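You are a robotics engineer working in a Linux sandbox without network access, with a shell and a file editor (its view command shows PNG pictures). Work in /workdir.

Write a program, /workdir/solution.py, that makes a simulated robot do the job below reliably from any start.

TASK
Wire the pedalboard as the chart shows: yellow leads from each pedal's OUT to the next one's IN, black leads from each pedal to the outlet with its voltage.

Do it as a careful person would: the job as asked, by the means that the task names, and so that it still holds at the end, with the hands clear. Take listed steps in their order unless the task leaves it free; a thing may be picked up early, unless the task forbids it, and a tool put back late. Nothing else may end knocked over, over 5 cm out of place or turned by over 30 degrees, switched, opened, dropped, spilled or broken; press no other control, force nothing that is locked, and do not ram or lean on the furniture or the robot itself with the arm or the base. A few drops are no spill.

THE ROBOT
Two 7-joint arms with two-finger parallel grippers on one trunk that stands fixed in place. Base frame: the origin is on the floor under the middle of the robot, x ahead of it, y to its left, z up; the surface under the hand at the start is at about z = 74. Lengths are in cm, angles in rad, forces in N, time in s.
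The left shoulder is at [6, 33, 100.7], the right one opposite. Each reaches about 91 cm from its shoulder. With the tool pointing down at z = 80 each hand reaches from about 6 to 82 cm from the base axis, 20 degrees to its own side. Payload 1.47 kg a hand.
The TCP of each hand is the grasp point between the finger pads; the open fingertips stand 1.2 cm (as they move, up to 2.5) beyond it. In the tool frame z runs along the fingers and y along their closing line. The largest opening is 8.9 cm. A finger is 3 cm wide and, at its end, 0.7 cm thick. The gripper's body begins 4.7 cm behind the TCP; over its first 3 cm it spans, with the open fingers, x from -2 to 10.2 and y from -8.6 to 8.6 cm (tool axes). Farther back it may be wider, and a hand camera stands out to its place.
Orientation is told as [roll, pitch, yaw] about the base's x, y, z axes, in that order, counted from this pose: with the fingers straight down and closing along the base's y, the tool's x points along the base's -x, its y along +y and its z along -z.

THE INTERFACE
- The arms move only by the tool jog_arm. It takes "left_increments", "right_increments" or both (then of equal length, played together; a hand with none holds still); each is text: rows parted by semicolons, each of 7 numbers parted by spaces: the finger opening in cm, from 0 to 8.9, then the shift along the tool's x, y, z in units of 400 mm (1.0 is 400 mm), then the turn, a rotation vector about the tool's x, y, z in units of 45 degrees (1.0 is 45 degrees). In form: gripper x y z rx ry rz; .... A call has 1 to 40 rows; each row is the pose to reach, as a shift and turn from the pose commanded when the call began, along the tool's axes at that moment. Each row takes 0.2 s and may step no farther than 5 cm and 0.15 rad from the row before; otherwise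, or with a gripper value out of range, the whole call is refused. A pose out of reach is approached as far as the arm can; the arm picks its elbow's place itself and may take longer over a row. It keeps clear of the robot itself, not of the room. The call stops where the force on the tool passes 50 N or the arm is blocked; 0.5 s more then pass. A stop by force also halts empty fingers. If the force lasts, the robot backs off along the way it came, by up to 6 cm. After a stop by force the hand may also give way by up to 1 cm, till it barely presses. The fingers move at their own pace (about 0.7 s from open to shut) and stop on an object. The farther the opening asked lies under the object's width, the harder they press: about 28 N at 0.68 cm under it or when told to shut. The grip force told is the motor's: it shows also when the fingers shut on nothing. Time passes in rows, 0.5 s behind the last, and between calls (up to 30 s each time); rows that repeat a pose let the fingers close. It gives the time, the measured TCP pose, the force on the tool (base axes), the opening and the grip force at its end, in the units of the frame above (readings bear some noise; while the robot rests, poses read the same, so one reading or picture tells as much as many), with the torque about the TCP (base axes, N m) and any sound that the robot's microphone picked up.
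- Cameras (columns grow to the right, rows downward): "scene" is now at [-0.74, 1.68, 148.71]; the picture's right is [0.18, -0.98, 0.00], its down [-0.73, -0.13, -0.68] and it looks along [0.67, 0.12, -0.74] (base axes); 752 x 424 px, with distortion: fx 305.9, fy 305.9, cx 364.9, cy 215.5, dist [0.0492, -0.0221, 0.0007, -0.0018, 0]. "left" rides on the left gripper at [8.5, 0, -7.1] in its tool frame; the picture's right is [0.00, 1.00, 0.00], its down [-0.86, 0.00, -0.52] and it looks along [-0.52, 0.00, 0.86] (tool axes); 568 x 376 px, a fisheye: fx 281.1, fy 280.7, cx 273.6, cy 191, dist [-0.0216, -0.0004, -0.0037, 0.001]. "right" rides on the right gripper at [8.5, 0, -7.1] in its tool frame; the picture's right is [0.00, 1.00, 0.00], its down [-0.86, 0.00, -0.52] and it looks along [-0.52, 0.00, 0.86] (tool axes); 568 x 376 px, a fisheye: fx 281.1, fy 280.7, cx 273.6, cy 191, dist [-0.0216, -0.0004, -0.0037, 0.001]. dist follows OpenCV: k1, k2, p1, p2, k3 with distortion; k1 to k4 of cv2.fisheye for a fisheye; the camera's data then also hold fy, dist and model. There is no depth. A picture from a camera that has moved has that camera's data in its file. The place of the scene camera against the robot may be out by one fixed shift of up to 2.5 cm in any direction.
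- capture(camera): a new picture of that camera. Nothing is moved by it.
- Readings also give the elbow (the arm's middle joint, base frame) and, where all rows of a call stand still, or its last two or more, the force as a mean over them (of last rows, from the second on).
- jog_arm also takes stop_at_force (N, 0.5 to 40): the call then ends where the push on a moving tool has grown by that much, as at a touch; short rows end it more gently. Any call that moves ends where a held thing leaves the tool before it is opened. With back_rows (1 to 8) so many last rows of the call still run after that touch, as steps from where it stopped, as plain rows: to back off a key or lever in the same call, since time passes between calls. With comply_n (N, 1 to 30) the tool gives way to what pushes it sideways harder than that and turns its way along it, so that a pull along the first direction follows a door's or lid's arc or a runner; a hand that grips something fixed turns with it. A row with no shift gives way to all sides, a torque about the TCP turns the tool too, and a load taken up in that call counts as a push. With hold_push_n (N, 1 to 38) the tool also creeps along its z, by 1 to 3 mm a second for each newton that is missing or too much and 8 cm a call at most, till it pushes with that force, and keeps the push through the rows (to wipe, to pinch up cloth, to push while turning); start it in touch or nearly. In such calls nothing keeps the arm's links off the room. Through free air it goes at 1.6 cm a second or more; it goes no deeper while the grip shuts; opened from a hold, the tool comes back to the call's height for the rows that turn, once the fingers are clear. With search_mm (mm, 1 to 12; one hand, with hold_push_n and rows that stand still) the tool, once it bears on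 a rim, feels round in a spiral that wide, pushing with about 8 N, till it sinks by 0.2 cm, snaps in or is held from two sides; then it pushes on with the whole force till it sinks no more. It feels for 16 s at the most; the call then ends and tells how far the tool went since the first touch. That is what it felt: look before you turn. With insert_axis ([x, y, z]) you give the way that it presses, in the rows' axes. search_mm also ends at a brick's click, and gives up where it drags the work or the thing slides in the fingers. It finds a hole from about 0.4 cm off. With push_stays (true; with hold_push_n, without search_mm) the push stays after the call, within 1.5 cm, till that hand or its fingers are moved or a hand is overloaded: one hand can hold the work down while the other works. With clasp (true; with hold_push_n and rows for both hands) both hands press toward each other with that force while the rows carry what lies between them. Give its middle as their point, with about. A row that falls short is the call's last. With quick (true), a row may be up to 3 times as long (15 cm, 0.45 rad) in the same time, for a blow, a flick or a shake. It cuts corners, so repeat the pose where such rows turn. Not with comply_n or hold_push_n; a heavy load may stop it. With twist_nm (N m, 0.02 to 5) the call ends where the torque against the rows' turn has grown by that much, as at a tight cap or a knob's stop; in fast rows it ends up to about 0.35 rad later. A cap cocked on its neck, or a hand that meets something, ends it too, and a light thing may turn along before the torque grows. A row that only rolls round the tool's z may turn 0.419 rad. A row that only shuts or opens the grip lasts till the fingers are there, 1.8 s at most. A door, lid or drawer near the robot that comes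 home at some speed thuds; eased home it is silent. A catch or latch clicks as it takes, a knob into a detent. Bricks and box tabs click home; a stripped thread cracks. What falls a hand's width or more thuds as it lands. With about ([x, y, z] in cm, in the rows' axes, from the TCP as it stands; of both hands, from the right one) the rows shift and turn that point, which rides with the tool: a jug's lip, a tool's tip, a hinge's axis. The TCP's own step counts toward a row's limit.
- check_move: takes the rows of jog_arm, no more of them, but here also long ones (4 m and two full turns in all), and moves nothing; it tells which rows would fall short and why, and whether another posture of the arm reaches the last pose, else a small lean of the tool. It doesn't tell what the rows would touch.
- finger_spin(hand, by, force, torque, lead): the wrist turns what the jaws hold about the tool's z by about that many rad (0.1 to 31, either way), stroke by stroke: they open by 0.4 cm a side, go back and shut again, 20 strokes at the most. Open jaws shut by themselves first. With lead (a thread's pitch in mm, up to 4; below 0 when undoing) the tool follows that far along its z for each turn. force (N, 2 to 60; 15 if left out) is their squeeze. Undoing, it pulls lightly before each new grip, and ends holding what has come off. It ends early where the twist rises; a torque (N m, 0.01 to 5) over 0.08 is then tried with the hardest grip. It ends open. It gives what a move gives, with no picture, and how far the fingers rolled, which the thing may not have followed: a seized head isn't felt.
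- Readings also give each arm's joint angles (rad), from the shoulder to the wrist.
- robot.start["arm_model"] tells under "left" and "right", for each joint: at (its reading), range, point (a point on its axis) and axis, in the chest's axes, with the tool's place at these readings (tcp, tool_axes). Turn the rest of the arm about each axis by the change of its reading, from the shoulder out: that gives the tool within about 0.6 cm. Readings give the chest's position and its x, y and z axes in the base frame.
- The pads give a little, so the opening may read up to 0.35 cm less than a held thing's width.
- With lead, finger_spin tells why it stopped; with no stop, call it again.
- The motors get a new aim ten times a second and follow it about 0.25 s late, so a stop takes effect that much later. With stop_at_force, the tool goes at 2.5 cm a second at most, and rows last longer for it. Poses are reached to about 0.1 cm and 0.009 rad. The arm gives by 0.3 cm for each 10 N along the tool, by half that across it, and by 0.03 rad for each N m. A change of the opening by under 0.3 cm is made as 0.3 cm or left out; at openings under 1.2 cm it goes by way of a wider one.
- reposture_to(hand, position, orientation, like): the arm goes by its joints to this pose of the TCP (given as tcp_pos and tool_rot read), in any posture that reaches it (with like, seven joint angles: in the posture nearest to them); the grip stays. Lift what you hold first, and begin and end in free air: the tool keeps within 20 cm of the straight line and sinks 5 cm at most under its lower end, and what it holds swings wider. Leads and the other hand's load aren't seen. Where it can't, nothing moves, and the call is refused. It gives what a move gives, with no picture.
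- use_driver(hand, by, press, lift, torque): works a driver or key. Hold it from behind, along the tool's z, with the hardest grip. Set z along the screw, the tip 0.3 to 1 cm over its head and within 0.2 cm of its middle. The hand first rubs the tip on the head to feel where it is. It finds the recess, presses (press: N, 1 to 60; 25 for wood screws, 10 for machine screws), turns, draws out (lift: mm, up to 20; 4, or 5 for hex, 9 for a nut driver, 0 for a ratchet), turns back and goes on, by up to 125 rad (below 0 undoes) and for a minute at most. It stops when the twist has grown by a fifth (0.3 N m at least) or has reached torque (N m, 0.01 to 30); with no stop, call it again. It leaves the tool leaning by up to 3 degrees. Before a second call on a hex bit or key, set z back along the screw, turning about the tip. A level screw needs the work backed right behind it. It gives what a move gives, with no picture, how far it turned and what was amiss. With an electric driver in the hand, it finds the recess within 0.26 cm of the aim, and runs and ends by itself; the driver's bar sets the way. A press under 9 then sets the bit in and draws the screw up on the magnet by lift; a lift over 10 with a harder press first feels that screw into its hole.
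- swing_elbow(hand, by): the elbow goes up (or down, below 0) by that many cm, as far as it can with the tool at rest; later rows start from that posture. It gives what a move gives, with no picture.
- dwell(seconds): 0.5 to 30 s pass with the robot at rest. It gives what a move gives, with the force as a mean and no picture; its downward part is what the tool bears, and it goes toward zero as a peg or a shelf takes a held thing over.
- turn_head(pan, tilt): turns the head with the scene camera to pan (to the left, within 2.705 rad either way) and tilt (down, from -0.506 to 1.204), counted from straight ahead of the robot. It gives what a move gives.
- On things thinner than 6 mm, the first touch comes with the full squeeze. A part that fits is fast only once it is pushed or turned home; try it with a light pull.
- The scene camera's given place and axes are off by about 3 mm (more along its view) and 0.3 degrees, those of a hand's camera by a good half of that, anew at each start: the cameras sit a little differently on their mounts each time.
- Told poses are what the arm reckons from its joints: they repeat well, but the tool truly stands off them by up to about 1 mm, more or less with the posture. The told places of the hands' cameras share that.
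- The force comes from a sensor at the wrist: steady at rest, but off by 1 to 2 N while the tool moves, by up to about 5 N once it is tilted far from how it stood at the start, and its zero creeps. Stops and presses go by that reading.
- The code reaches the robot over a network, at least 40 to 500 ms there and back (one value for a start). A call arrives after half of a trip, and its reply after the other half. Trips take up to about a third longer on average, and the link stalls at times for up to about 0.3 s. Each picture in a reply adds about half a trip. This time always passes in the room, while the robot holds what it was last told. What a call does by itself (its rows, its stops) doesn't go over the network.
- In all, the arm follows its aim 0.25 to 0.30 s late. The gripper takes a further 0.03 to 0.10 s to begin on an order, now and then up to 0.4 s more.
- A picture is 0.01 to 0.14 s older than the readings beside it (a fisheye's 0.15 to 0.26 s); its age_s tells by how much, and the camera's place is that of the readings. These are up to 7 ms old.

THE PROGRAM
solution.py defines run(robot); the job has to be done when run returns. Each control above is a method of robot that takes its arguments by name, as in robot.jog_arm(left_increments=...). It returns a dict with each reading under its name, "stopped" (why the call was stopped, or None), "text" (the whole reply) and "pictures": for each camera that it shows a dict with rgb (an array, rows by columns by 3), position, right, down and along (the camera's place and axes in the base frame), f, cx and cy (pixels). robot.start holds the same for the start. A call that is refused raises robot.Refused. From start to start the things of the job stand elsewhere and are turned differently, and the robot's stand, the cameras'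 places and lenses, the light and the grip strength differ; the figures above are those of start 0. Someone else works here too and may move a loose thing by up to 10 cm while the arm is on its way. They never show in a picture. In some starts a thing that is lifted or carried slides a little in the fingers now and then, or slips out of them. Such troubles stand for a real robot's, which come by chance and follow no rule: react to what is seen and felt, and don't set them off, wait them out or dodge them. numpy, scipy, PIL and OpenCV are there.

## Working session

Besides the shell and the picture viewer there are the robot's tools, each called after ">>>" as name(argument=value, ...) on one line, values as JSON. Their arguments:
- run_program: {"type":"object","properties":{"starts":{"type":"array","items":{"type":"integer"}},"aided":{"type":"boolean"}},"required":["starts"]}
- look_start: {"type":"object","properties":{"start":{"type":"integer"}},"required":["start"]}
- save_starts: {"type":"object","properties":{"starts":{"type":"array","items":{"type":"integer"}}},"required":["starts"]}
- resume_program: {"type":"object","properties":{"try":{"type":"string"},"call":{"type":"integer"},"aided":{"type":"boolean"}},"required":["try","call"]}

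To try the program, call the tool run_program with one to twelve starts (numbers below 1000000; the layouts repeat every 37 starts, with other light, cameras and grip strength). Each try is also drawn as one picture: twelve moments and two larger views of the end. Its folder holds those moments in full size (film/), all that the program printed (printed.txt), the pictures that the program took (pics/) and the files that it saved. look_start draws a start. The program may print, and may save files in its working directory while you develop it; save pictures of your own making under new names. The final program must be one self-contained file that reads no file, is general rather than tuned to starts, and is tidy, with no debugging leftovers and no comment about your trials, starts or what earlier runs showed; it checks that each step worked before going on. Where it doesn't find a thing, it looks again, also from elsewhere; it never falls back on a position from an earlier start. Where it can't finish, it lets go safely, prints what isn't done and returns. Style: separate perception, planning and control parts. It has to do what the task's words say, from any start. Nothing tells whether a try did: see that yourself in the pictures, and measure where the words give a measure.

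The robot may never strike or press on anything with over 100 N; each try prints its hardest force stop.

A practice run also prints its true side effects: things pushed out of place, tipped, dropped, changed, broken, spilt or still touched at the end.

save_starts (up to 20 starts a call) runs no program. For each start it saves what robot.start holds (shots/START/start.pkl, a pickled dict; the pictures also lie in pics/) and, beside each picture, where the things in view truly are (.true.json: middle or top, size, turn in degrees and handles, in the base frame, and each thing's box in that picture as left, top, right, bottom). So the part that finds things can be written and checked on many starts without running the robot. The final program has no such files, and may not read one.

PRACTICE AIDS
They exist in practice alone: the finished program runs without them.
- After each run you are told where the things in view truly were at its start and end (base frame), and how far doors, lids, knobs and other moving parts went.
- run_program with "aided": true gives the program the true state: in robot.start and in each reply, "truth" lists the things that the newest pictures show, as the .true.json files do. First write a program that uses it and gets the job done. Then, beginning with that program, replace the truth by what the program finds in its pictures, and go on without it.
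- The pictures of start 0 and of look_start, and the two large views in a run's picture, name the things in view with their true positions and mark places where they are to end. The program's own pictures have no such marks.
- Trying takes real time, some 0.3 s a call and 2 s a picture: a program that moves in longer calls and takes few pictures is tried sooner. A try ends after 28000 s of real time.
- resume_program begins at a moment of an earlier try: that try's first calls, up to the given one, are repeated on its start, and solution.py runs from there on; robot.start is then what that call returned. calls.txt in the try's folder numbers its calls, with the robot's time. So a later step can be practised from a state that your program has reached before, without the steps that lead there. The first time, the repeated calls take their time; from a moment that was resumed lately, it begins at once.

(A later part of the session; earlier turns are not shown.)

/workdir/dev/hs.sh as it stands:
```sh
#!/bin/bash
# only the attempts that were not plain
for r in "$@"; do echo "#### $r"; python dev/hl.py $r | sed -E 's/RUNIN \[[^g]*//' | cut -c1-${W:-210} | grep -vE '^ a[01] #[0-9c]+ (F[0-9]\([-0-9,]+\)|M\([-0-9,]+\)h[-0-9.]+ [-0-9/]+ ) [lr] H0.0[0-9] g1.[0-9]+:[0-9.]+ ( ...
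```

>>> run_program(starts=[234,241,232,226,233,236,242,248,253,255,256,252])

```text
start 234: the program crashed; ended at 1804 s after 980 calls; force stops 0; side effects: pb power1 b is still touched; pb power1 is still touched; picture: runs/041_start234/film.png
truly, at the start (base frame, cm): patch lead middle [35.2, 32.4, 74.3]; patch plug middle [36.5, 41.8, 74.7], turned -39.0 degrees; patch plug middle [40.2, 40.5, 74.7], turned -56.0 degrees; patch lead middle [43.3, 12.4, 74.3]; patch plug middle [46.8, 21.3, 74.7], turned -52.0 degrees; patch plug middle [50.1, 19.1, 74.7], turned -69.0 degrees; patch lead middle [46.5, -9.9, 74.5]; patch plug middle [45.7, -3.0, 74.7], turned -150.0 degrees; patch plug middle [49.3, -1.4, 74.7], turned -145.0 degrees; power lead middle [52.5, 47.8, 74.3]; power plug middle [43.2, 51.6, 74.6], turned -123.0 degrees; power plug middle [45.4, 54.9, 74.6], turned -124.0 degrees; power lead middle [59.6, 43.3, 74.3]; power plug middle [50.6, 38.5, 74.6], turned 59.0 degrees; power plug middle [49.6, 42.4, 74.6], turned -160.0 degrees; power lead middle [57.5, -18.2, 74.4]
truly, at the end (base frame, cm): patch lead middle [48.4, 27.9, 78.2]; patch plug middle [57.0, 31.8, 78.7], turned 92.0 degrees; patch plug middle [57.1, 27.8, 78.7], turned -95.0 degrees; patch lead middle [49.6, 12.5, 77.4]; patch plug middle [57.3, 21.4, 78.7], turned 92.0 degrees; patch plug middle [57.6, 3.9, 78.7], turned -96.0 degrees; patch lead middle [51.1, -0.5, 77.9]; patch plug middle [57.7, -2.5, 78.7], turned 97.0 degrees; patch plug middle [57.7, -6.5, 78.7], turned -90.0 degrees; power lead middle [49.6, 26.9, 78.3]; power plug middle [56.2, 17.3, 78.7], turned -87.0 degrees; power plug middle [55.9, 35.0, 78.7], turned 112.0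 degrees; power lead middle [49.5, 16.4, 81.5]; power plug middle [56.2, 24.6, 78.8], turned 89.0 degrees; power plug middle [53.4, 14.0, 82.8], turned -8.0 degrees; power lead middle [49.2, -0.6, 76.3]
Traceback (most recent call last):
  File "solution.py", line 1856, in run
    job.wire_all()
    ~~~~~~~~~~~~^^
  File "solution.py", line 1835, in wire_all
    self.wire(link)
    ~~~~~~~~~^^^^^^
  File "solution.py", line 1395, in wire
    failures += 1 if self.second_end(link, anchor, empty[0]) else 2
                     ~~~~~~~~~~~~~~~^^^^^^^^^^^^^^^^^^^^^^^^
  File "solution.py", line 1484, in second_end
    self.place(grasp, tail, False)
    ~~~~~~~~~~^^^^^^^^^^^^^^^^^^^^
  File "solution.py", line 1514, in place
    self.deliver(arm, held, grasp.socket, tether, hoist)
    ~~~~~~~~~~~~^^^^^^^^^^^^^^^^^^^^^^^^^^^^^^^^^^^^^^^^
  File "solution.py", line 1520, in deliver
    if self.carry(arm, held, socket, tether, hoist):
       ~~~~~~~~~~^^^^^^^^^^^^^^^^^^^^^^^^^^^^^^^^^^
  File "solution.py", line 1594, in carry
    return arm.move(*path, before, step=0.5, stop_at_force=5.0 if tether is not None else 8.0)
           ~~~~~~~~^^^^^^^^^^^^^^^^^^^^^^^^^^^^^^^^^^^^^^^^^^^^^^^^^^^^^^^^^^^^^^^^^^^^^^^^^^^
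  File "solution.py", line 1184, in move
    if not self.jog(poses[first:first + self.MOST_ROWS], **options):
           ~~~~~~~~^^^^^^^^^^^^^^^^^^^^^^^^^^^^^^^^^^^^^^^^^^^^^^^^
  File "solution.py", line 1157, in jog
    told(self, 'jog', len(poses), poses[-1], options)  #DEV
    ~~~~^^^^^^^^^^^^^^^^^^^^^^^^^^^^^^^^^^^^^^^^^^^^^
  File "solution.py", line 192, in told
    if time.time()-_T0>_CAP: raise SystemError('dev cap')
                             ^^^^^^^^^^^^^^^^^^^^^^^^^^^^
SystemError: dev cap

start 241: the program ran to its end; ended at 1547 s after 683 calls; force stops 0; side effects: none; picture: runs/041_start241/film.png
truly, at the start (base frame, cm): patch lead middle [39.2, 25.3, 74.3]; patch plug middle [39.5, 34.8, 74.7], turned -33.0 degrees; patch plug middle [43.4, 33.8, 74.7], turned -51.0 degrees; patch lead middle [51.9, -14.0, 74.3]; patch plug middle [50.9, -4.4, 74.7], turned -29.0 degrees; patch plug middle [54.9, -4.9, 74.7], turned -36.0 degrees; patch lead middle [44.0, -22.8, 74.3]; patch plug middle [44.0, -13.2, 74.7], turned -36.0 degrees; patch plug middle [47.9, -14.1, 74.7], turned -42.0 degrees; power lead middle [72.0, 43.2, 74.3]; power plug middle [62.6, 39.6, 74.6], turned 82.0 degrees; power plug middle [61.9, 43.6, 74.6], turned -16.0 degrees; power lead middle [63.2, 33.2, 74.2]; power plug middle [55.2, 27.1, 74.6], turned 116.0 degrees; power plug middle [53.4, 30.7, 74.6], turned -23.0 degrees; power lead middle [59.5, -26.2, 74.3]
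truly, at the end (base frame, cm): patch lead middle [48.7, 21.3, 77.6]; patch plug middle [58.2, 22.6, 78.7], turned 86.0 degrees; patch plug middle [57.8, 18.6, 78.7], turned 92.0 degrees; patch lead middle [48.6, 4.4, 77.8]; patch plug middle [57.1, 12.2, 78.7], turned 100.0 degrees; patch plug middle [55.8, -5.2, 78.7], turned -97.0 degrees; patch lead middle [45.7, -13.6, 78.6]; patch plug middle [55.2, -11.6, 78.7], turned 86.0 degrees; patch plug middle [54.9, -15.5, 78.7], turned 109.0 degrees; power lead middle [47.6, 10.2, 76.8]; power plug middle [55.6, 5.2, 78.7], turned 87.0 degrees; power plug middle [56.4, 15.5, 78.7], turned 105.0 degrees; power lead middle [50.5, 16.4, 78.0]; power plug middle [55.8, 8.2, 78.7], turned 107.0 degrees; power plug middle [57.4, 25.9, 78.7], turned 83.0 degrees; power lead middle [46.6, -2.3, 77.0]

start 232: the program ran to its end; ended at 1373 s after 563 calls; force stops 0; side effects: none; picture: runs/041_start232/film.png
truly, at the start (base frame, cm): patch lead middle [45.4, 14.9, 74.3]; patch plug middle [47.5, 24.2, 74.7], turned -44.0 degrees; patch plug middle [51.1, 22.5, 74.7], turned -62.0 degrees; patch lead middle [58.8, 3.2, 74.3]; patch plug middle [57.5, 12.7, 74.7], turned -27.0 degrees; patch plug middle [61.5, 12.4, 74.7], turned -34.0 degrees; patch lead middle [55.2, -14.2, 74.4]; patch plug middle [55.8, -6.3, 74.7], turned -66.0 degrees; patch plug middle [59.8, -5.9, 74.7], turned -7.0 degrees; power lead middle [64.6, 42.3, 74.3]; power plug middle [54.5, 42.8, 74.6], turned -70.0 degrees; power plug middle [55.5, 46.7, 74.6], turned -87.0 degrees; power lead middle [71.8, 38.2, 74.4]; power plug middle [62.7, 33.6, 74.6], turned -72.0 degrees; power plug middle [61.6, 38.0, 74.6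], turned -87.0 degrees; power lead middle [68.0, -16.1, 74.2]
truly, at the end (base frame, cm): patch lead middle [59.6, 25.1, 77.8]; patch plug middle [68.9, 27.2, 78.7], turned 91.0 degrees; patch plug middle [68.8, 23.2, 78.7], turned -110.0 degrees; patch lead middle [61.1, 8.0, 77.2]; patch plug middle [68.9, 16.7, 78.7], turned 91.0 degrees; patch plug middle [68.9, -0.7, 78.7], turned -96.0 degrees; patch lead middle [60.9, -6.2, 77.3]; patch plug middle [68.9, -7.1, 78.7], turned 92.0 degrees; patch plug middle [68.9, -11.2, 78.7], turned 117.0 degrees; power lead middle [59.4, 21.6, 76.3]; power plug middle [67.9, 30.3, 78.7], turned -176.0 degrees; power plug middle [67.9, 12.7, 78.7], turned -93.0 degrees; power lead middle [59.3, 14.6, 77.0]; power plug middle [67.9, 9.6, 78.7], turned 91.0 degrees; power plug middle [67.9, 19.9, 78.7], turned -114.0 degrees; power lead middle [59.8, -5.6, 76.1]

start 226: the program ran to its end; ended at 1263 s after 543 calls; force stops 0; side effects: none; picture: runs/041_start226/film.png
truly, at the start (base frame, cm): patch lead middle [33.9, 35.7, 74.3]; patch plug middle [36.4, 45.0, 74.7], turned -46.0 degrees; patch plug middle [40.0, 43.1, 74.7], turned -77.0 degrees; patch lead middle [51.9, 19.2, 74.3]; patch plug middle [49.1, 28.4, 74.7], turned -14.0 degrees; patch plug middle [53.1, 28.7, 74.7], turned -32.0 degrees; patch lead middle [46.9, -16.8, 74.3]; patch plug middle [42.7, -8.2, 74.7], turned -8.0 degrees; patch plug middle [46.6, -7.2, 74.7], turned -18.0 degrees; power lead middle [71.8, 48.6, 74.3]; power plug middle [62.0, 51.1, 74.6], turned 46.0 degrees; power plug middle [63.8, 54.7, 74.6], turned -57.0 degrees; power lead middle [62.8, 41.8, 74.2]; power plug middle [53.8, 36.7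, 74.6], turned 90.0 degrees; power plug middle [53.6, 40.7, 74.6], turned -86.0 degrees; power lead middle [63.6, -15.7, 74.2]
truly, at the end (base frame, cm): patch lead middle [49.7, 30.0, 77.1]; patch plug middle [58.9, 32.2, 78.7], turned 91.0 degrees; patch plug middle [58.9, 28.1, 78.7], turned 127.0 degrees; patch lead middle [51.1, 13.2, 77.2]; patch plug middle [58.9, 21.7, 78.7], turned -140.0 degrees; patch plug middle [58.8, 4.3, 78.7], turned -91.0 degrees; patch lead middle [49.6, -4.3, 77.8]; patch plug middle [58.8, -2.1, 78.7], turned 91.0 degrees; patch plug middle [58.9, -6.2, 78.7], turned 121.0 degrees; power lead middle [49.5, 19.0, 77.0]; power plug middle [57.9, 25.0, 78.7], turned -85.0 degrees; power plug middle [57.8, 14.5, 78.7], turned -90.0 degrees; power lead middle [50.8, 24.4, 77.4]; power plug middle [57.9, 17.6, 78.7], turned -94.0 degrees; power plug middle [57.8, 35.4, 78.7], turned 88.0 degrees; power lead middle [50.0, 8.0, 77.2]

start 233: the program ran to its end; ended at 1213 s after 514 calls; force stops 0; side effects: none; picture: runs/041_start233/film.png
truly, at the start (base frame, cm): patch lead middle [52.4, 37.4, 74.3]; patch plug middle [56.0, 46.2, 74.7], turned -54.0 degrees; patch plug middle [59.3, 43.9, 74.7], turned -71.0 degrees; patch lead middle [52.5, -2.2, 74.3]; patch plug middle [55.4, 6.9, 74.7], turned -49.0 degrees; patch plug middle [58.9, 4.9, 74.7], turned -66.0 degrees; patch lead middle [59.3, -14.2, 74.3]; patch plug middle [62.3, -6.0, 74.7], turned -31.0 degrees; patch plug middle [66.1, -7.3, 74.7], turned -131.0 degrees; power lead middle [79.7, 47.1, 74.3]; power plug middle [70.5, 51.3, 74.6], turned 35.0 degrees; power plug middle [72.9, 54.5, 74.6], turned -65.0 degrees; power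 lead middle [70.5, 38.3, 74.3]; power plug middle [61.9, 32.9, 74.6], turned 91.0 degrees; power plug middle [60.5, 36.7, 74.6], turned -9.0 degrees; power lead middle [73.1, -15.2, 74.2]
truly, at the end (base frame, cm): patch lead middle [63.2, 30.8, 77.8]; patch plug middle [72.5, 32.6, 78.7], turned 89.0 degrees; patch plug middle [72.4, 28.7, 78.7], turned 96.0 degrees; patch lead middle [64.2, 13.7, 77.2]; patch plug middle [72.2, 22.2, 78.7], turned 89.0 degrees; patch plug middle [71.6, 4.8, 78.7], turned -104.0 degrees; patch lead middle [62.8, -1.1, 77.7]; patch plug middle [71.4, -1.6, 78.7], turned 103.0 degrees; patch plug middle [71.3, -5.6, 78.7], turned -93.0 degrees; power lead middle [62.8, 20.0, 76.8]; power plug middle [71.1, 25.5, 78.7], turned 118.0 degrees; power plug middle [70.9, 15.1, 78.7], turned -91.0 degrees; power lead middle [63.4, 27.2, 76.1]; power plug middle [71.0, 18.2, 78.7], turned 77.0 degrees; power plug middle [71.6, 35.9, 78.7], turned 102.0 degrees; power lead middle [64.3, 1.5, 77.8]

start 236: the program ran to its end; ended at 1166 s after 582 calls; force stops 0; side effects: none; picture: runs/041_start236/film.png
truly, at the start (base frame, cm): patch lead middle [43.9, 21.0, 74.3]; patch plug middle [45.2, 30.5, 74.7], turned -39.0 degrees; patch plug middle [48.9, 29.2, 74.7], turned -56.0 degrees; patch lead middle [54.3, -2.1, 74.3]; patch plug middle [51.8, 7.2, 74.7], turned -16.0 degrees; patch plug middle [55.8, 7.4, 74.7], turned -33.0 degrees; patch lead middle [49.8, -15.3, 74.3]; patch plug middle [43.6, -8.0, 74.7], turned 7.0 degrees; patch plug middle [47.2, -6.1, 74.7], turned -6.0 degrees; power lead middle [62.8, 44.8, 74.3]; power plug middle [52.8, 45.6, 74.6], turned 75.0 degrees; power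 plug middle [53.8, 49.5, 74.6], turned -23.0 degrees; power lead middle [77.6, 40.9, 74.3]; power plug middle [67.9, 38.5, 74.6], turned -39.0 degrees; power plug middle [67.5, 43.0, 74.6], turned 160.0 degrees; power lead middle [64.5, -24.7, 74.3]
truly, at the end (base frame, cm): patch lead middle [52.0, 24.8, 77.8]; patch plug middle [61.3, 26.8, 78.7], turned 90.0 degrees; patch plug middle [61.2, 22.8, 78.7], turned 97.0 degrees; patch lead middle [53.2, 7.9, 77.3]; patch plug middle [61.1, 16.4, 78.7], turned 100.0 degrees; patch plug middle [60.9, -1.1, 78.7], turned -92.0 degrees; patch lead middle [51.4, -9.5, 77.8]; patch plug middle [60.7, -7.5, 78.7], turned 90.0 degrees; patch plug middle [60.7, -11.5, 78.7], turned 95.0 degrees; power lead middle [51.7, 21.1, 76.4]; power plug middle [60.4, 30.0, 78.7], turned -137.0 degrees; power plug middle [60.1, 12.3, 78.7], turned 110.0 degrees; power lead middle [51.2, 14.7, 77.3]; power plug middle [59.9, 9.2, 78.7], turned 92.0 degrees; power plug middle [60.1, 19.6, 78.7], turned -98.0 degrees; power lead middle [51.2, 1.5, 77.0]

start 242: the program ran to its end; ended at 1127 s after 545 calls; force stops 0; side effects: none; picture: runs/041_start242/film.png
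truly, at the start (base frame, cm): patch lead middle [48.5, 28.5, 74.3]; patch plug middle [47.8, 38.0, 74.7], turned -27.0 degrees; patch plug middle [51.8, 37.5, 74.7], turned -44.0 degrees; patch lead middle [59.4, 7.2, 74.3]; patch plug middle [61.9, 15.4, 74.7], turned -22.0 degrees; patch plug middle [65.8, 14.5, 74.7], turned -176.0 degrees; patch lead middle [59.9, -5.4, 74.3]; patch plug middle [60.0, 4.0, 74.7], turned -40.0 degrees; patch plug middle [63.9, 3.4, 74.7], turned -65.0 degrees; power lead middle [60.0, 50.8, 74.3]; power plug middle [50.2, 48.3, 74.6], turned 75.0 degrees; power plug middle [50.0, 52.3, 74.6], turned -23.0 degrees; power lead middle [71.1, 34.4, 74.3]; power plug middle [61.2, 32.5, 74.6], turned 73.0 degrees; power plug middle [61.3, 36.5, 74.6], turned -81.0 degrees; power lead middle [74.1, -6.2, 74.2]
truly, at the end (base frame, cm): patch lead middle [61.4, 29.5, 77.5]; patch plug middle [70.5, 32.0, 78.7], turned 93.0 degrees; patch plug middle [70.7, 28.0, 78.7], turned 140.0 degrees; patch lead middle [63.5, 13.2, 77.4]; patch plug middle [70.9, 21.6, 78.7], turned 102.0 degrees; patch plug middle [71.6, 4.2, 78.7], turned -90.0 degrees; patch lead middle [62.9, -4.1, 76.8]; patch plug middle [71.8, -2.3, 78.7], turned 93.0 degrees; patch plug middle [72.0, -6.3, 78.7], turned 98.0 degrees; power lead middle [62.5, 18.3, 77.5]; power plug middle [70.2, 14.4, 78.7], turned -88.0 degrees; power plug middle [69.7, 24.8, 78.7], turned -49.0 degrees; power lead middle [63.7, 26.1, 78.0]; power plug middle [70.0, 17.5, 78.7], turned -90.0 degrees; power plug middle [69.4, 35.2, 78.7], turned 151.0 degrees; power lead middle [63.7, 0.7, 77.6]

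start 248: the program ran to its end; ended at 1235 s after 552 calls; force stops 0; side effects: none; picture: runs/041_start248/film.png
truly, at the start (base frame, cm): patch lead middle [41.3, 21.3, 74.3]; patch plug middle [34.8, 28.4, 74.7], turned 11.0 degrees; patch plug middle [38.3, 30.4, 74.7], turned -6.0 degrees; patch lead middle [35.7, 5.5, 74.3]; patch plug middle [32.9, 14.7, 74.7], turned -13.0 degrees; patch plug middle [36.8, 15.0, 74.7], turned -73.0 degrees; patch lead middle [36.7, -10.4, 74.3]; patch plug middle [35.8, -0.9, 74.8], turned -55.0 degrees; patch plug middle [39.7, -1.3, 74.7], turned -19.0 degrees; power lead middle [47.2, 50.6, 74.3]; power plug middle [37.3, 48.7, 74.6], turned 72.0 degrees; power plug middle [37.3, 52.7, 74.6], turned -26.0 degrees; power lead middle [56.2, 38.4, 74.3]; power plug middle [46.1, 39.2, 74.6], turned 56.0 degrees; power plug middle [47.3, 43.1, 74.6], turned -48.0 degrees; power lead middle [53.2, -14.7, 74.2]
truly, at the end (base frame, cm): patch lead middle [44.5, 30.0, 77.8]; patch plug middle [53.8, 32.2, 78.7], turned 91.0 degrees; patch plug middle [53.8, 28.2, 78.7], turned -96.0 degrees; patch lead middle [46.1, 13.0, 76.9]; patch plug middle [53.8, 21.7, 78.7], turned 92.0 degrees; patch plug middle [53.7, 4.3, 78.7], turned -103.0 degrees; patch lead middle [44.6, -4.3, 77.5]; patch plug middle [53.9, -2.1, 78.7], turned 91.0 degrees; patch plug middle [53.9, -6.1, 78.7], turned 170.0 degrees; power lead middle [45.3, 19.2, 77.5]; power plug middle [52.8, 14.6, 78.7], turned -90.0 degrees; power plug middle [52.8, 24.9, 78.7], turned 95.0 degrees; power lead middle [44.6, 26.1, 76.2]; power plug middle [52.7, 35.4, 78.7], turned 108.0 degrees; power plug middle [52.8, 17.7, 78.7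], turned -86.0 degrees; power lead middle [46.6, 1.7, 77.6]

start 253: the program ran to its end; ended at 1136 s after 558 calls; force stops 0; side effects: none; picture: runs/041_start253/film.png
truly, at the start (base frame, cm): patch lead middle [43.8, 12.7, 74.3]; patch plug middle [45.2, 22.1, 74.7], turned -43.0 degrees; patch plug middle [49.0, 20.7, 74.7], turned -52.0 degrees; patch lead middle [44.5, 0.4, 74.3]; patch plug middle [46.4, 9.3, 74.7], turned -32.0 degrees; patch plug middle [50.3, 8.2, 74.7], turned -167.0 degrees; patch lead middle [50.4, -10.0, 74.3]; patch plug middle [46.8, -1.1, 74.7], turned -41.0 degrees; patch plug middle [50.7, -0.4, 74.7], turned -5.0 degrees; power lead middle [59.2, 45.5, 74.3]; power plug middle [49.8, 41.9, 74.6], turned 82.0 degrees; power plug middle [49.2, 45.8, 74.6], turned -16.0 degrees; power lead middle [58.8, 31.7, 74.2]; power plug middle [48.5, 31.4, 74.6], turned 73.0 degrees; power plug middle [49.4, 35.2, 74.6], turned -103.0 degrees; power lead middle [57.8, -23.7, 74.3]
truly, at the end (base frame, cm): patch lead middle [46.7, 20.0, 77.7]; patch plug middle [56.0, 22.3, 78.7], turned 92.0 degrees; patch plug middle [56.1, 18.3, 78.7], turned 97.0 degrees; patch lead middle [47.3, -13.2, 77.7]; patch plug middle [56.4, -12.0, 78.7], turned 99.0 degrees; patch plug middle [56.5, -16.0, 78.7], turned 137.0 degrees; patch lead middle [48.5, 3.2, 77.1]; patch plug middle [56.1, 11.9, 78.7], turned -126.0 degrees; patch plug middle [56.3, -5.6, 78.7], turned -91.0 degrees; power lead middle [48.1, 9.5, 76.8]; power plug middle [55.1, 4.7, 78.6], turned -89.0 degrees; power plug middle [55.1, 15.1, 78.7], turned 135.0 degrees; power lead middle [46.4, 16.3, 76.4]; power plug middle [54.9, 25.5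, 78.6], turned 168.0 degrees; power plug middle [55.0, 7.8, 78.6], turned -170.0 degrees; power lead middle [46.8, -9.9, 76.3]

start 255: the program ran to its end; ended at 1091 s after 513 calls; force stops 0; side effects: none; picture: runs/041_start255/film.png
truly, at the start (base frame, cm): patch lead middle [31.2, 14.6, 74.3]; patch plug middle [29.7, 24.1, 74.7], turned -23.0 degrees; patch plug middle [33.7, 23.8, 74.7], turned -40.0 degrees; patch lead middle [34.7, -7.0, 74.3]; patch plug middle [37.6, 2.1, 74.7], turned -52.0 degrees; patch plug middle [41.1, 0.1, 74.7], turned -63.0 degrees; patch lead middle [39.2, -21.0, 74.3]; patch plug middle [37.4, -12.4, 74.7], turned 3.0 degrees; patch plug middle [41.2, -11.5, 74.7], turned -160.0 degrees; power lead middle [49.9, 42.4, 74.4]; power plug middle [39.8, 42.2, 74.6], turned -93.0 degrees; power plug middle [40.6, 46.0, 74.6], turned -101.0 degrees; power lead middle [55.5, 37.6, 74.3]; power plug middle [46.1, 33.6, 74.6], turned -71.0 degrees; power plug middle [45.6, 37.4, 74.6], turned -96.0 degrees; power lead middle [52.8, -25.9, 74.2]
truly, at the end (base frame, cm): patch lead middle [44.4, 18.6, 77.4]; patch plug middle [53.5, 21.4, 78.7], turned 96.0 degrees; patch plug middle [53.8, 17.4, 78.7], turned -102.0 degrees; patch lead middle [47.4, 1.7, 77.2]; patch plug middle [54.4, 11.0, 78.7], turned 96.0 degrees; patch plug middle [55.8, -6.4, 78.7], turned 105.0 degrees; patch lead middle [47.7, -13.4, 77.0]; patch plug middle [56.4, -12.8, 78.7], turned 96.0 degrees; patch plug middle [56.6, -16.8, 78.7], turned 104.0 degrees; power lead middle [45.0, 8.3, 76.7]; power plug middle [53.9, 3.8, 78.7], turned 94.0 degrees; power plug middle [53.1, 14.1, 78.7], turned 106.0 degrees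; power lead middle [46.1, 13.6, 77.3]; power plug middle [53.7, 6.8, 78.7], turned 103.0 degrees; power plug middle [52.1, 24.5, 78.7], turned -84.0 degrees; power lead middle [48.0, -10.2, 77.3]

start 256: the program ran to its end; ended at 1115 s after 575 calls; force stops 0; side effects: none; picture: runs/041_start256/film.png
truly, at the start (base frame, cm): patch lead middle [61.3, 6.1, 74.3]; patch plug middle [54.3, 12.7, 74.7], turned 15.0 degrees; patch plug middle [57.7, 14.9, 74.7], turned -2.0 degrees; patch lead middle [57.9, -16.9, 74.3]; patch plug middle [57.1, -8.4, 74.7], turned 1.0 degrees; patch plug middle [61.0, -7.7, 74.7], turned -150.0 degrees; patch lead middle [57.5, -26.1, 74.6]; patch plug middle [59.6, -20.0, 74.7], turned -64.0 degrees; patch plug middle [63.6, -19.9, 74.7], turned -161.0 degrees; power lead middle [60.1, 32.3, 74.3]; power plug middle [50.1, 31.3, 74.6], turned 67.0 degrees; power plug middle [50.5, 35.3, 74.6], turned -32.0 degrees; power lead middle [68.8, 23.6, 74.3]; power plug middle [58.8, 22.0, 74.6], turned 72.0 degrees; power plug middle [59.0, 26.0, 74.6], turned -25.0 degrees; power lead middle [68.8, -29.6, 74.2]
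truly, at the end (base frame, cm): patch lead middle [61.1, 15.0, 77.8]; patch plug middle [70.3, 16.9, 78.7], turned 90.0 degrees; patch plug middle [70.4, 12.9, 78.7], turned 105.0 degrees; patch lead middle [62.7, -1.6, 76.9]; patch plug middle [70.2, 6.5, 78.7], turned 90.0 degrees; patch plug middle [69.9, -11.0, 78.7], turned -114.0 degrees; patch lead middle [64.1, -14.9, 77.9]; patch plug middle [69.8, -17.4, 78.7], turned 98.0 degrees; patch plug middle [69.7, -21.4, 78.7], turned -92.0 degrees; power lead middle [61.6, 4.2, 76.9]; power plug middle [69.0, -0.7, 78.7], turned -91.0 degrees; power plug middle [69.3, 9.7, 78.7], turned -96.0 degrees; power lead middle [61.5, 11.2, 75.9]; power plug middle [69.2, 2.4, 78.7], turned 3.0 degrees; power plug middle [69.5, 20.1, 78.7], turned 99.0 degrees; power lead middle [60.6, -14.4, 76.4]

start 252: the program ran to its end; ended at 1412 s after 651 calls; force stops 0; side effects: none; picture: runs/041_start252/film.png
truly, at the start (base frame, cm): patch lead middle [49.1, 26.9, 74.3]; patch plug middle [49.8, 34.8, 74.7], turned -27.0 degrees; patch plug middle [53.8, 34.2, 74.7], turned -30.0 degrees; patch lead middle [46.5, 14.1, 74.3]; patch plug middle [44.1, 23.4, 74.7], turned -47.0 degrees; patch plug middle [48.1, 23.5, 74.8], turned -75.0 degrees; patch lead middle [53.1, -2.1, 74.3]; patch plug middle [52.4, 7.4, 74.7], turned -27.0 degrees; patch plug middle [56.4, 6.8, 74.7], turned -45.0 degrees; power lead middle [57.3, 52.1, 74.3]; power plug middle [47.2, 51.8, 74.6], turned 69.0 degrees; power plug middle [47.9, 55.7, 74.6], turned -63.0 degrees; power lead middle [64.7, 41.4, 74.3]; power plug middle [55.3, 45.2, 74.6], turned 42.0 degrees; power plug middle [57.5, 48.5, 74.6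], turned -119.0 degrees; power lead middle [67.9, -3.8, 74.3]
truly, at the end (base frame, cm): patch lead middle [59.0, 34.4, 77.9]; patch plug middle [67.5, 37.5, 78.7], turned 89.0 degrees; patch plug middle [67.3, 33.5, 78.7], turned 99.0 degrees; patch lead middle [58.9, 18.7, 77.4]; patch plug middle [67.1, 27.0, 78.7], turned 89.0 degrees; patch plug middle [66.3, 9.6, 78.7], turned 94.0 degrees; patch lead middle [57.2, 3.6, 77.4]; patch plug middle [65.9, 3.2, 78.7], turned 88.0 degrees; patch plug middle [65.8, -0.8, 78.7], turned 103.0 degrees; power lead middle [61.6, 31.7, 77.9]; power plug middle [65.8, 23.0, 78.7], turned 80.0 degrees; power plug middle [66.6, 40.6, 78.7], turned -97.0 degrees; power lead middle [63.2, 22.4, 81.4]; power plug middle [66.1, 30.3, 78.7], turned -102.0 degrees; power plug middle [65.7, 19.9, 78.7], turned 87.0 degrees; power lead middle [58.7, 7.0, 77.6]
```

```bash
cd /workdir && ls runs | grep ^041_ && W=230 dev/hs.sh $(ls runs | grep ^041_) | head -150
```

```text
041_start226
041_start232
041_start233
041_start234
041_start236
041_start241
041_start242
041_start248
041_start252
041_start253
041_start255
041_start256
#### 041_start226
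 #0c3 ORDER 6 [('PHASER OUT', 14), ('DELAY OUT', -23), ('FUZZ OUT'
== PHASER OUT, DELAY IN
 a1 #7c43 M- M(-5,7)h0.4 3/13  l Hnone
 a2 #10c52 M- M(-5,7)h0.5 4/13  l TUG(-12,5>-15,1)
 a3 #13c66 M(-7,-3)h-1.0 2/23  l H0.00 g1.36:2.03 g1.36:2.03 SNAP
#### 041_start232
 #0c3 ORDER 6 [('FUZZ OUT', 16), ('PHASER OUT', 4), ('DELAY OUT', 
== DELAY OUT, REVERB IN
 a1 #23c185 M(-3,-9)h1.0 4/20  nograsp TUG(-9,-12>-17,-12)
 a2 #25c199 M(-3,-7)h1.0 3/17  nograsp TUG(-7,-11>-16,-7)
 a3 #27c213 M(-4,-6)h1.0 3/18  nograsp TUG(-13,-11>-18,-15)
 a4 #29c225 M(-15,-4)h1.9 3/22  r H0.00 g1.36:2.42 g1.41:2.46 SNAP
== REVERB 24V, POWER 24V
 a0 #41c332 F4(-11,-24) r H0.00 g1.21:2.12 hoist HAUL LANDING [-19. 4.] g1.21:2.18 SNAP
#### 041_start233
 #0c3 ORDER 6 [('FUZZ OUT', 31), ('PHASER OUT', -9), ('DELAY OUT',
== FUZZ 9V, POWER 9V
 a0 #27c217 F3(-12,23) l H0.00 g1.19:2.16 hoist HAUL LANDING [-19. -4.] g1.19:2.10 SNAP
#### 041_start234
 #0c3 ORDER 6 [('FUZZ OUT', 29), ('PHASER OUT', 7), ('DELAY OUT', 
== FUZZ 9V, POWER 9V
 a1 #31c258 M(-10,27)h-2.8 29/0 M(-15,38)h2.2 14/-3 M(-15,38)h2.1 17/-9 M(-15,38)h2.2 16/-8  l H0.00 g1.20:2.10 g1.20:2.17 SNAP
== PHASER 18V, POWER 18V
 a0 #46c369 F1(-10,17)notwin l H0.50 
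 a1 #50c380 F1(-10,17)notwin l H0.51 
 a2 #54c393 F1(-9,17)notwin l H0.29 
 a3 #56c400 F1(-10,17)notwin l H0.28 
 a4 #58c409 F2(-12,16) l Hnone
 a5 #60c416 F2(-12,16) l H0.36 
 a6 #62c425 F2(-10,16) l TUG(-9,26>-11,19)
 a7 #64c437 F1(-12,10)notwin l H0.00 g1.20:2.10 hoist LANDING [-18. 39.] g1.20:2.25 SNAP
 a8 #68c476 M(-12,22)h1.9 7/18  l H0.01 g1.16:1.96 SETDOWN [-19. 21.]
 a9 #73c500 M(-12,22)h1.7 9/16  l H0.00 g1.20:2.13 SETDOWN [-19. 20.]
 a10 #78c523 M(-13,19)h-0.7 20/-4 M(-14,18)h-1.5 28/-9 M(-12,20)h-0.4 18/5 M(-13,19)h-0.6 23/-2  nograsp TUG(-13,11>-20,4)
 a11 #83c541 M(-14,18)h-1.2 18/-3 M(-14,17)h-1.6 18/-2 M(-12,20)h-0.4 17/6 M-  nograsp TUG(-13,8>-14,0)
 a12 THUD@559 #88c561 M(-16,12)h2.8 7/18  l H0.00 g1.24:2.41 SLIDE -4.00 SETDOWN [-13. 20.]
 a13 #93c586 M(-11,15)h1.5 6/19  l H0.21 
 a14 #95c593 M(-11,15)h1.5 6/19  l TUG(-17,8>-19,11)
 a15 #97c606 ANEW PHASER 18V True POP@616 g1.20:2.51 hoist LANDING [-18.93 -13.73] g1.20:2.29 SNAP
== PHASER 18V, POWER 18V
 a0 #111c736 M(-16,-5)h-1.5 4/18  l H0.06 g1.20:2.27 g1.20:2.31 nosnap search nosnap NOBOARD
 a1 #117c783 M- MOVED M- M- M-  nograsp TUG(-14,2>-14,-5)
 a2 #124c807 M(-10,2)h-2.8 18/3 M(-10,2)h-2.9 16/6 M(-11,-10)h-1.0 11/14  l Hnone
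 a3 #128c818 M(-10,2)h-2.8 17/4 M(-10,2)h-2.9 17/5 M(-11,-10)h-1.0 11/14  l TUG(-15,-5>-19,-1) SHIFT None
 a4 #132c829 M(-10,2)h-2.8 17/4 M(-10,2)h-2.9 17/4 M(-10,-10)h-1.0 12/13  l TUG(-18,3>-20,15)
 a5 #136c845 M(-20,6)h-0.6 7/18  l H0.00 g1.20:1.98 g1.20:1.94 nosnap search nosnap search nosnap NOBOARD
 a6 #142c905 M- M- M(-11,-10)h-1.0 12/3 M-  nograsp TUG(-14,5>-14,5)
 a7 #147c924 ANEW PHASER 18V True POP@934 g1.20:2.31 hoist LANDING [-18.16 38.1 ] g1.20:2.13 SNAP
 a8 #150c970 M(-24,26)h2.1 6/19  l H0.00 g1.20:1.86
#### 041_start236
 #0c3 ORDER 6 [('FUZZ OUT', 22), ('PHASER OUT', -2), ('DELAY OUT',
== PHASER OUT, DELAY IN
 a1 #15c111 M(-3,1)h-0.5 2/23  nograsp TUG(-8,3>-13,-1)
 a2 #17c123 M(-10,-4)h-1.2 2/23  l H0.00 g1.41:2.15 g1.41:2.22 SNAP
== REVERB 24V, POWER 24V
 a1 #41c338 M(-20,-13)h1.5 2/9 M(-19,-14)h1.5 8/2 M(-20,-13)h1.5 2/8 M(-20,-13)h1.4 3/2  nograsp TUG(-20,-18>-18,-10)
 a2 #46c358 M(-16,-5)h1.3 1/10  l H0.00 g1.18:2.09 g1.15:2.10 SNAP
== PHASER 18V, POWER 18V
 a1 #54c423 M(-5,27)h0.6 2/23  nograsp TUG(-9,24>-15,24)
 a2 #56c435 M(-11,28)h1.1 2/23  l H0.00 g1.18:2.08 g1.18:2.10 SNAP
== DELAY 12V, POWER 12V
 a0 #60c469 F1(-5,-26)notwin nograsp TUG(8,-37>3,-39)
 a1 #62c481 F2(-4,-25) nograsp TUG(5,-36>-1,-36)
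 a2 #64c493 F2(-8,-26) r H0.00 g1.18:2.08 hoist LANDING [-18. -39.] g1.18:2.00 SNAP
 a3 #68c529 M(-20,-22)h-1.4 1/24  r H0.00 g1.18:2.07 g1.18:2.06 SNAP END
#### 041_start241
 #0c3 ORDER 6 [('FUZZ OUT', 31), ('PHASER OUT', -9), ('DELAY OUT',
== FUZZ 9V, POWER 9V
 a0 #27c221 F4(-6,28) nograsp TUG(-7,27>-10,25)
 a2 #33c270 M(-18,-4)h-2.0 4/22  r H0.00 g1.18:2.17 g1.18:2.04 SNAP
== REVERB 24V, POWER 24V
 a1 #41c336 M(-18,-32)h-2.7 17/8 M(-18,-32)h-2.7 18/7 M(-18,-32)h-2.6 21/4 M(-18,-32)h-2.7 15/10  r H0.00 g1.18:2.18 g1.18:2.01 SNAP
== PHASER 18V, POWER 18V
 a1 #52c413 M(-20,20)h1.6 2/23  l H0.00 g1.18:2.08 g1.15:2.15 nosnap search SNAP
== DELAY 12V, POWER 12V
 a0 #56c455 F1(-10,-17)notwin r H0.27 
 a1 #60c466 F1(-11,-17)notwin r H0.41 
 a2 #64c479 F2(-10,-17) r TUG(-11,-17>-11,-23)
 a3 #66c491 F1(-11,-18)notwin r TUG(-12,-18>-16,-23)
 a4 #68c503 MOVED F2(-6,-20)notwin nograsp TUGNone
 a5 #73c515 F2(-8,-19) nograsp TUG(-9,-17>-12,-9) SHIFT None
 a6 #75c522 F2(-6,-19) nograsp TUGNone
 a7 #76c524 F2(-8,-19) nograsp TUG(-9,-17>-16,-24) SHIFT None
 a8 #78c531 F1(-8,-19)notwin nograsp TUG(-9,-17>-17,-10) SHIFT None
 a9 #80c538 F2(-6,-19) nograsp TUG(3,-32>-4,-37)
 a10 #82c550 F2(-4,-21) nograsp TUG(-4,-33>-12,-36)
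 a11 #84c562 F1(-6,-24)notwin r H0.20 
 a12 #86c569 F1(-6,-24)notwin r H0.18 g0.22:NO
 a13 #89c581 F2(-5,-22) nograsp TUG(-9,-28>-15,-30)
 a14 #91c593 F2(-12,-24) r H0.05 g1.18:2.00 hoist LANDING [-16. -40.] g1.18:2.00 SNAP
 a15 #95c629 M(-16,-35)h-1.6 1/24  r H0.00 g1.18:2.12 g1.18:2.06 SNAP END
#### 041_start242
 #0c3 ORDER 6 [('FUZZ OUT', 25), ('DELAY OUT', -10), ('PHASER OUT'
== DELAY OUT, REVERB IN
 a1 #15c115 M(-14,-8)h1.5 2/23  r H0.16 
 a2 #17c122 M(-14,-8)h1.6 2/23  r TUG(-15,-14>-17,-5)
 a3 #19c134 M(-16,-5)h1.8 2/7  r H0.15 g1.36:2.20 g1.36:2.03 SNAP
== REVERB 24V, POWER 24V
 a0 #39c300 F3(-8,-21)notwin r H0.00 g1.20:2.03 hoist LANDING [-23. 1.] g1.16:1.95 SNAP
== PHASER 18V, POWER 18V
 a1 #51c403 M(-22,33)h2.1 6/19  l H0.00 g1.20:2.08 g1.20:1.99 nosnap search SNAP
== DELAY 12V, POWER 12V
 a1 #59c478 M(-19,-38)h-1.9 3/22  r!indirect H0.00 g1.20:2.01 SETDOWN [-23. -27.]
 a2 #62c494 M(-25,-28)h-1.6 4/21  l H0.00 g1.20:2.15 g1.20:2.01 SNAP END
#### 041_start248
 #0c3 ORDER 6 [('FUZZ OUT', 16), ('PHASER OUT', 1), ('DELAY OUT', 
== FUZZ 9V, POWER 9V
 a0 #27c215 F4(-8,26) l H0.00 g1.20:2.01 hoist HAUL HAUL HAUL LANDING [-19. -4.] g1.20:1.98 SNAP
== DELAY 12V, POWER 12V
 a0 #51c432 F2(-14,-37) r H0.30 
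 a1 #53c439 F2(-14,-37) r H0.29 
 a2 #55c448 F2(-14,-39) r H0.20 
 a3 #57c455 F2(-14,-37) r TUG(-9,-37>-14,-35)
 a4 #59c467 F2(-19,-35) r H0.00 g1.20:2.02 g1.20:1.88 SNAP
 a5 #63c500 M(-19,-38)h-1.9 4/21  r H0.00 g1.20:2.08 g1.20:1.94 SNAP END
#### 041_start252
 #0c3 ORDER 6 [('FUZZ OUT', 15), ('PHASER OUT', 3), ('DELAY OUT', 
== FUZZ OUT, PHASER IN
 a1 #7c43 M(-11,23)h1.3 3/22  l H0.00 g1.40:2.49 g1.40:2.41 nosnap search SNAP
== PHASER OUT, DELAY IN
 a0 #11c88 F4(-22,3) l H0.22 
 a1 #13c95 F4(-22,3) l H0.23 g1.40:2.65 g1.40:2.56 SNAP
 a2 #17c131 M(-19,2)h1.9 2/24  l H0.00 g1.36:2.27 g1.40:2.20 SNAP
== FUZZ 9V, POWER 9V
 a0 #29c237 F4(-13,28) l H0.07 
 a2 #35c276 M(-22,31)h3.1 9/16  l H0.00 g1.20:2.11 g1.20:2.00 SNAP
== REVERB 24V, POWER 24V
 a0 #39c309 F3(-8,-22)notwin r H0.00 g1.20:1.99 hoist LANDING [-23. 1.] g1.15:1.85 nosnap search nosnap search SNAP
== PHASER 18V, POWER 18V
 a0 #47c401 F2(-11,29) l H0.29 
 a1 #49c408 F2(-12,28) l H0.25 
 a2 #51c417 F2(-11,29) l H0.29 
 a3 #53c426 F2(-12,28) l TUG(-8,25>-13,23)
 a4 #55c438 F2(-17,26) l H0.00 g1.20:2.10 g1.20:2.01 SNAP
 a5 #59c470 M(-12,21)h1.6 3/22  l H0.10 
 a6 #61c477 M(-12,21)h1.6 3/22  l H0.10 g1.15:2.38 SETDOWN [-18. 12.]
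 a7 #66c500 M(-11,17)h1.3 9/16  l H0.26 
 a8 #68c509 M- M- M- M(-12,17)h1.4 10/15  l TUG(-11,5>-14,9)
 a9 #73c527 M(-12,20)h1.2 7/18  l TUG(-11,21>-17,-5)
 a10 #75c540 M(-16,-2)h0.5 5/20  l H0.00 g1.20:2.08 g1.20:2.01 SNAP
#### 041_start253
 #0c3 ORDER 6 [('FUZZ OUT', 19), ('DELAY OUT', -5), ('PHASER OUT',
== DELAY OUT, REVERB IN
 a0 #11c79 F4(-7,4) r H0.00 g1.39:2.10 SLIDE -4.00 g1.39:2.15 SNAP
 a1 #15c115 M(-11,-7)h1.4 2/2 M(-11,-6)h1.4 2/-5 M(-11,-7)h1.4 2/2 M(-11,-7)h1.4 3/-5  nograsp TUG(-16,-16>-12,-7)
 a2 #20c133 M(-10,-3)h1.4 2/2  r H0.00 g1.39:2.36 g1.39:2.38 SNAP
== PHASER OUT, DELAY IN
 a0 #24c171 F2(-15,-12) r H0.00 
 a2 #30c224 M(-17,-2)h-1.8 1/24  l H0.00 g1.39:2.07 g1.39:2.08 SNAP
```

```bash
cd /workdir && W=230 dev/hs.sh 041_start253 041_start255 041_start256 | head -80; python -m dev.t_end 041_start226 041_start232 041_start233 041_start236 041_start241 041_start242
```

```text
#### 041_start253
 #0c3 ORDER 6 [('FUZZ OUT', 19), ('DELAY OUT', -5), ('PHASER OUT',
== DELAY OUT, REVERB IN
 a0 #11c79 F4(-7,4) r H0.00 g1.39:2.10 SLIDE -4.00 g1.39:2.15 SNAP
 a1 #15c115 M(-11,-7)h1.4 2/2 M(-11,-6)h1.4 2/-5 M(-11,-7)h1.4 2/2 M(-11,-7)h1.4 3/-5  nograsp TUG(-16,-16>-12,-7)
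 a2 #20c133 M(-10,-3)h1.4 2/2  r H0.00 g1.39:2.36 g1.39:2.38 SNAP
== PHASER OUT, DELAY IN
 a0 #24c171 F2(-15,-12) r H0.00 
 a2 #30c224 M(-17,-2)h-1.8 1/24  l H0.00 g1.39:2.07 g1.39:2.08 SNAP
== REVERB 24V, POWER 24V
 a0 #42c328 F4(-9,-29) r H0.00 g1.19:2.19 hoist HAUL LANDING [-19. 4.] g1.19:2.19 SNAP
#### 041_start255
 #0c3 ORDER 6 [('FUZZ OUT', 23), ('PHASER OUT', -1), ('DELAY OUT',
== DELAY OUT, REVERB IN
 a1 #23c176 M(-11,-6)h1.6 2/23  r H0.07 
 a2 #25c183 M(-11,-6)h1.6 2/23  r H0.08 g1.39:2.42 g1.39:2.55 SNAP
#### 041_start256
 #0c3 ORDER 7 [('FUZZ OUT', 16), ('PHASER OUT', -7), ('DELAY OUT',
== FUZZ OUT, PHASER IN
 a1 #7c45 M(-15,26)h1.5 2/23  l H0.17 
 a2 #9c52 M(-14,26)h1.5 2/23  l H0.17 
 a3 #11c61 M(-14,26)h1.5 2/23  l TUG(-15,21>-21,24)
 a4 #13c73 M(-17,27)h1.8 1/24  l H0.00 g1.40:2.22 g1.40:2.20 SNAP
== PHASER OUT, DELAY IN
 a1 #21c141 M(-3,1)h0.8 2/18  nograsp TUG(-8,-2>-14,-0)
 a2 #23c155 M(-8,4)h1.3 2/22  l H0.00 g1.40:2.45 g1.40:2.40 nosnap search SNAP
== FUZZ 9V, POWER 9V
 a0 #35c271 F4(-11,28) l H0.00 g1.20:2.24 hoist HAUL LANDING [-19. -4.] g1.20:2.13 SNAP
```

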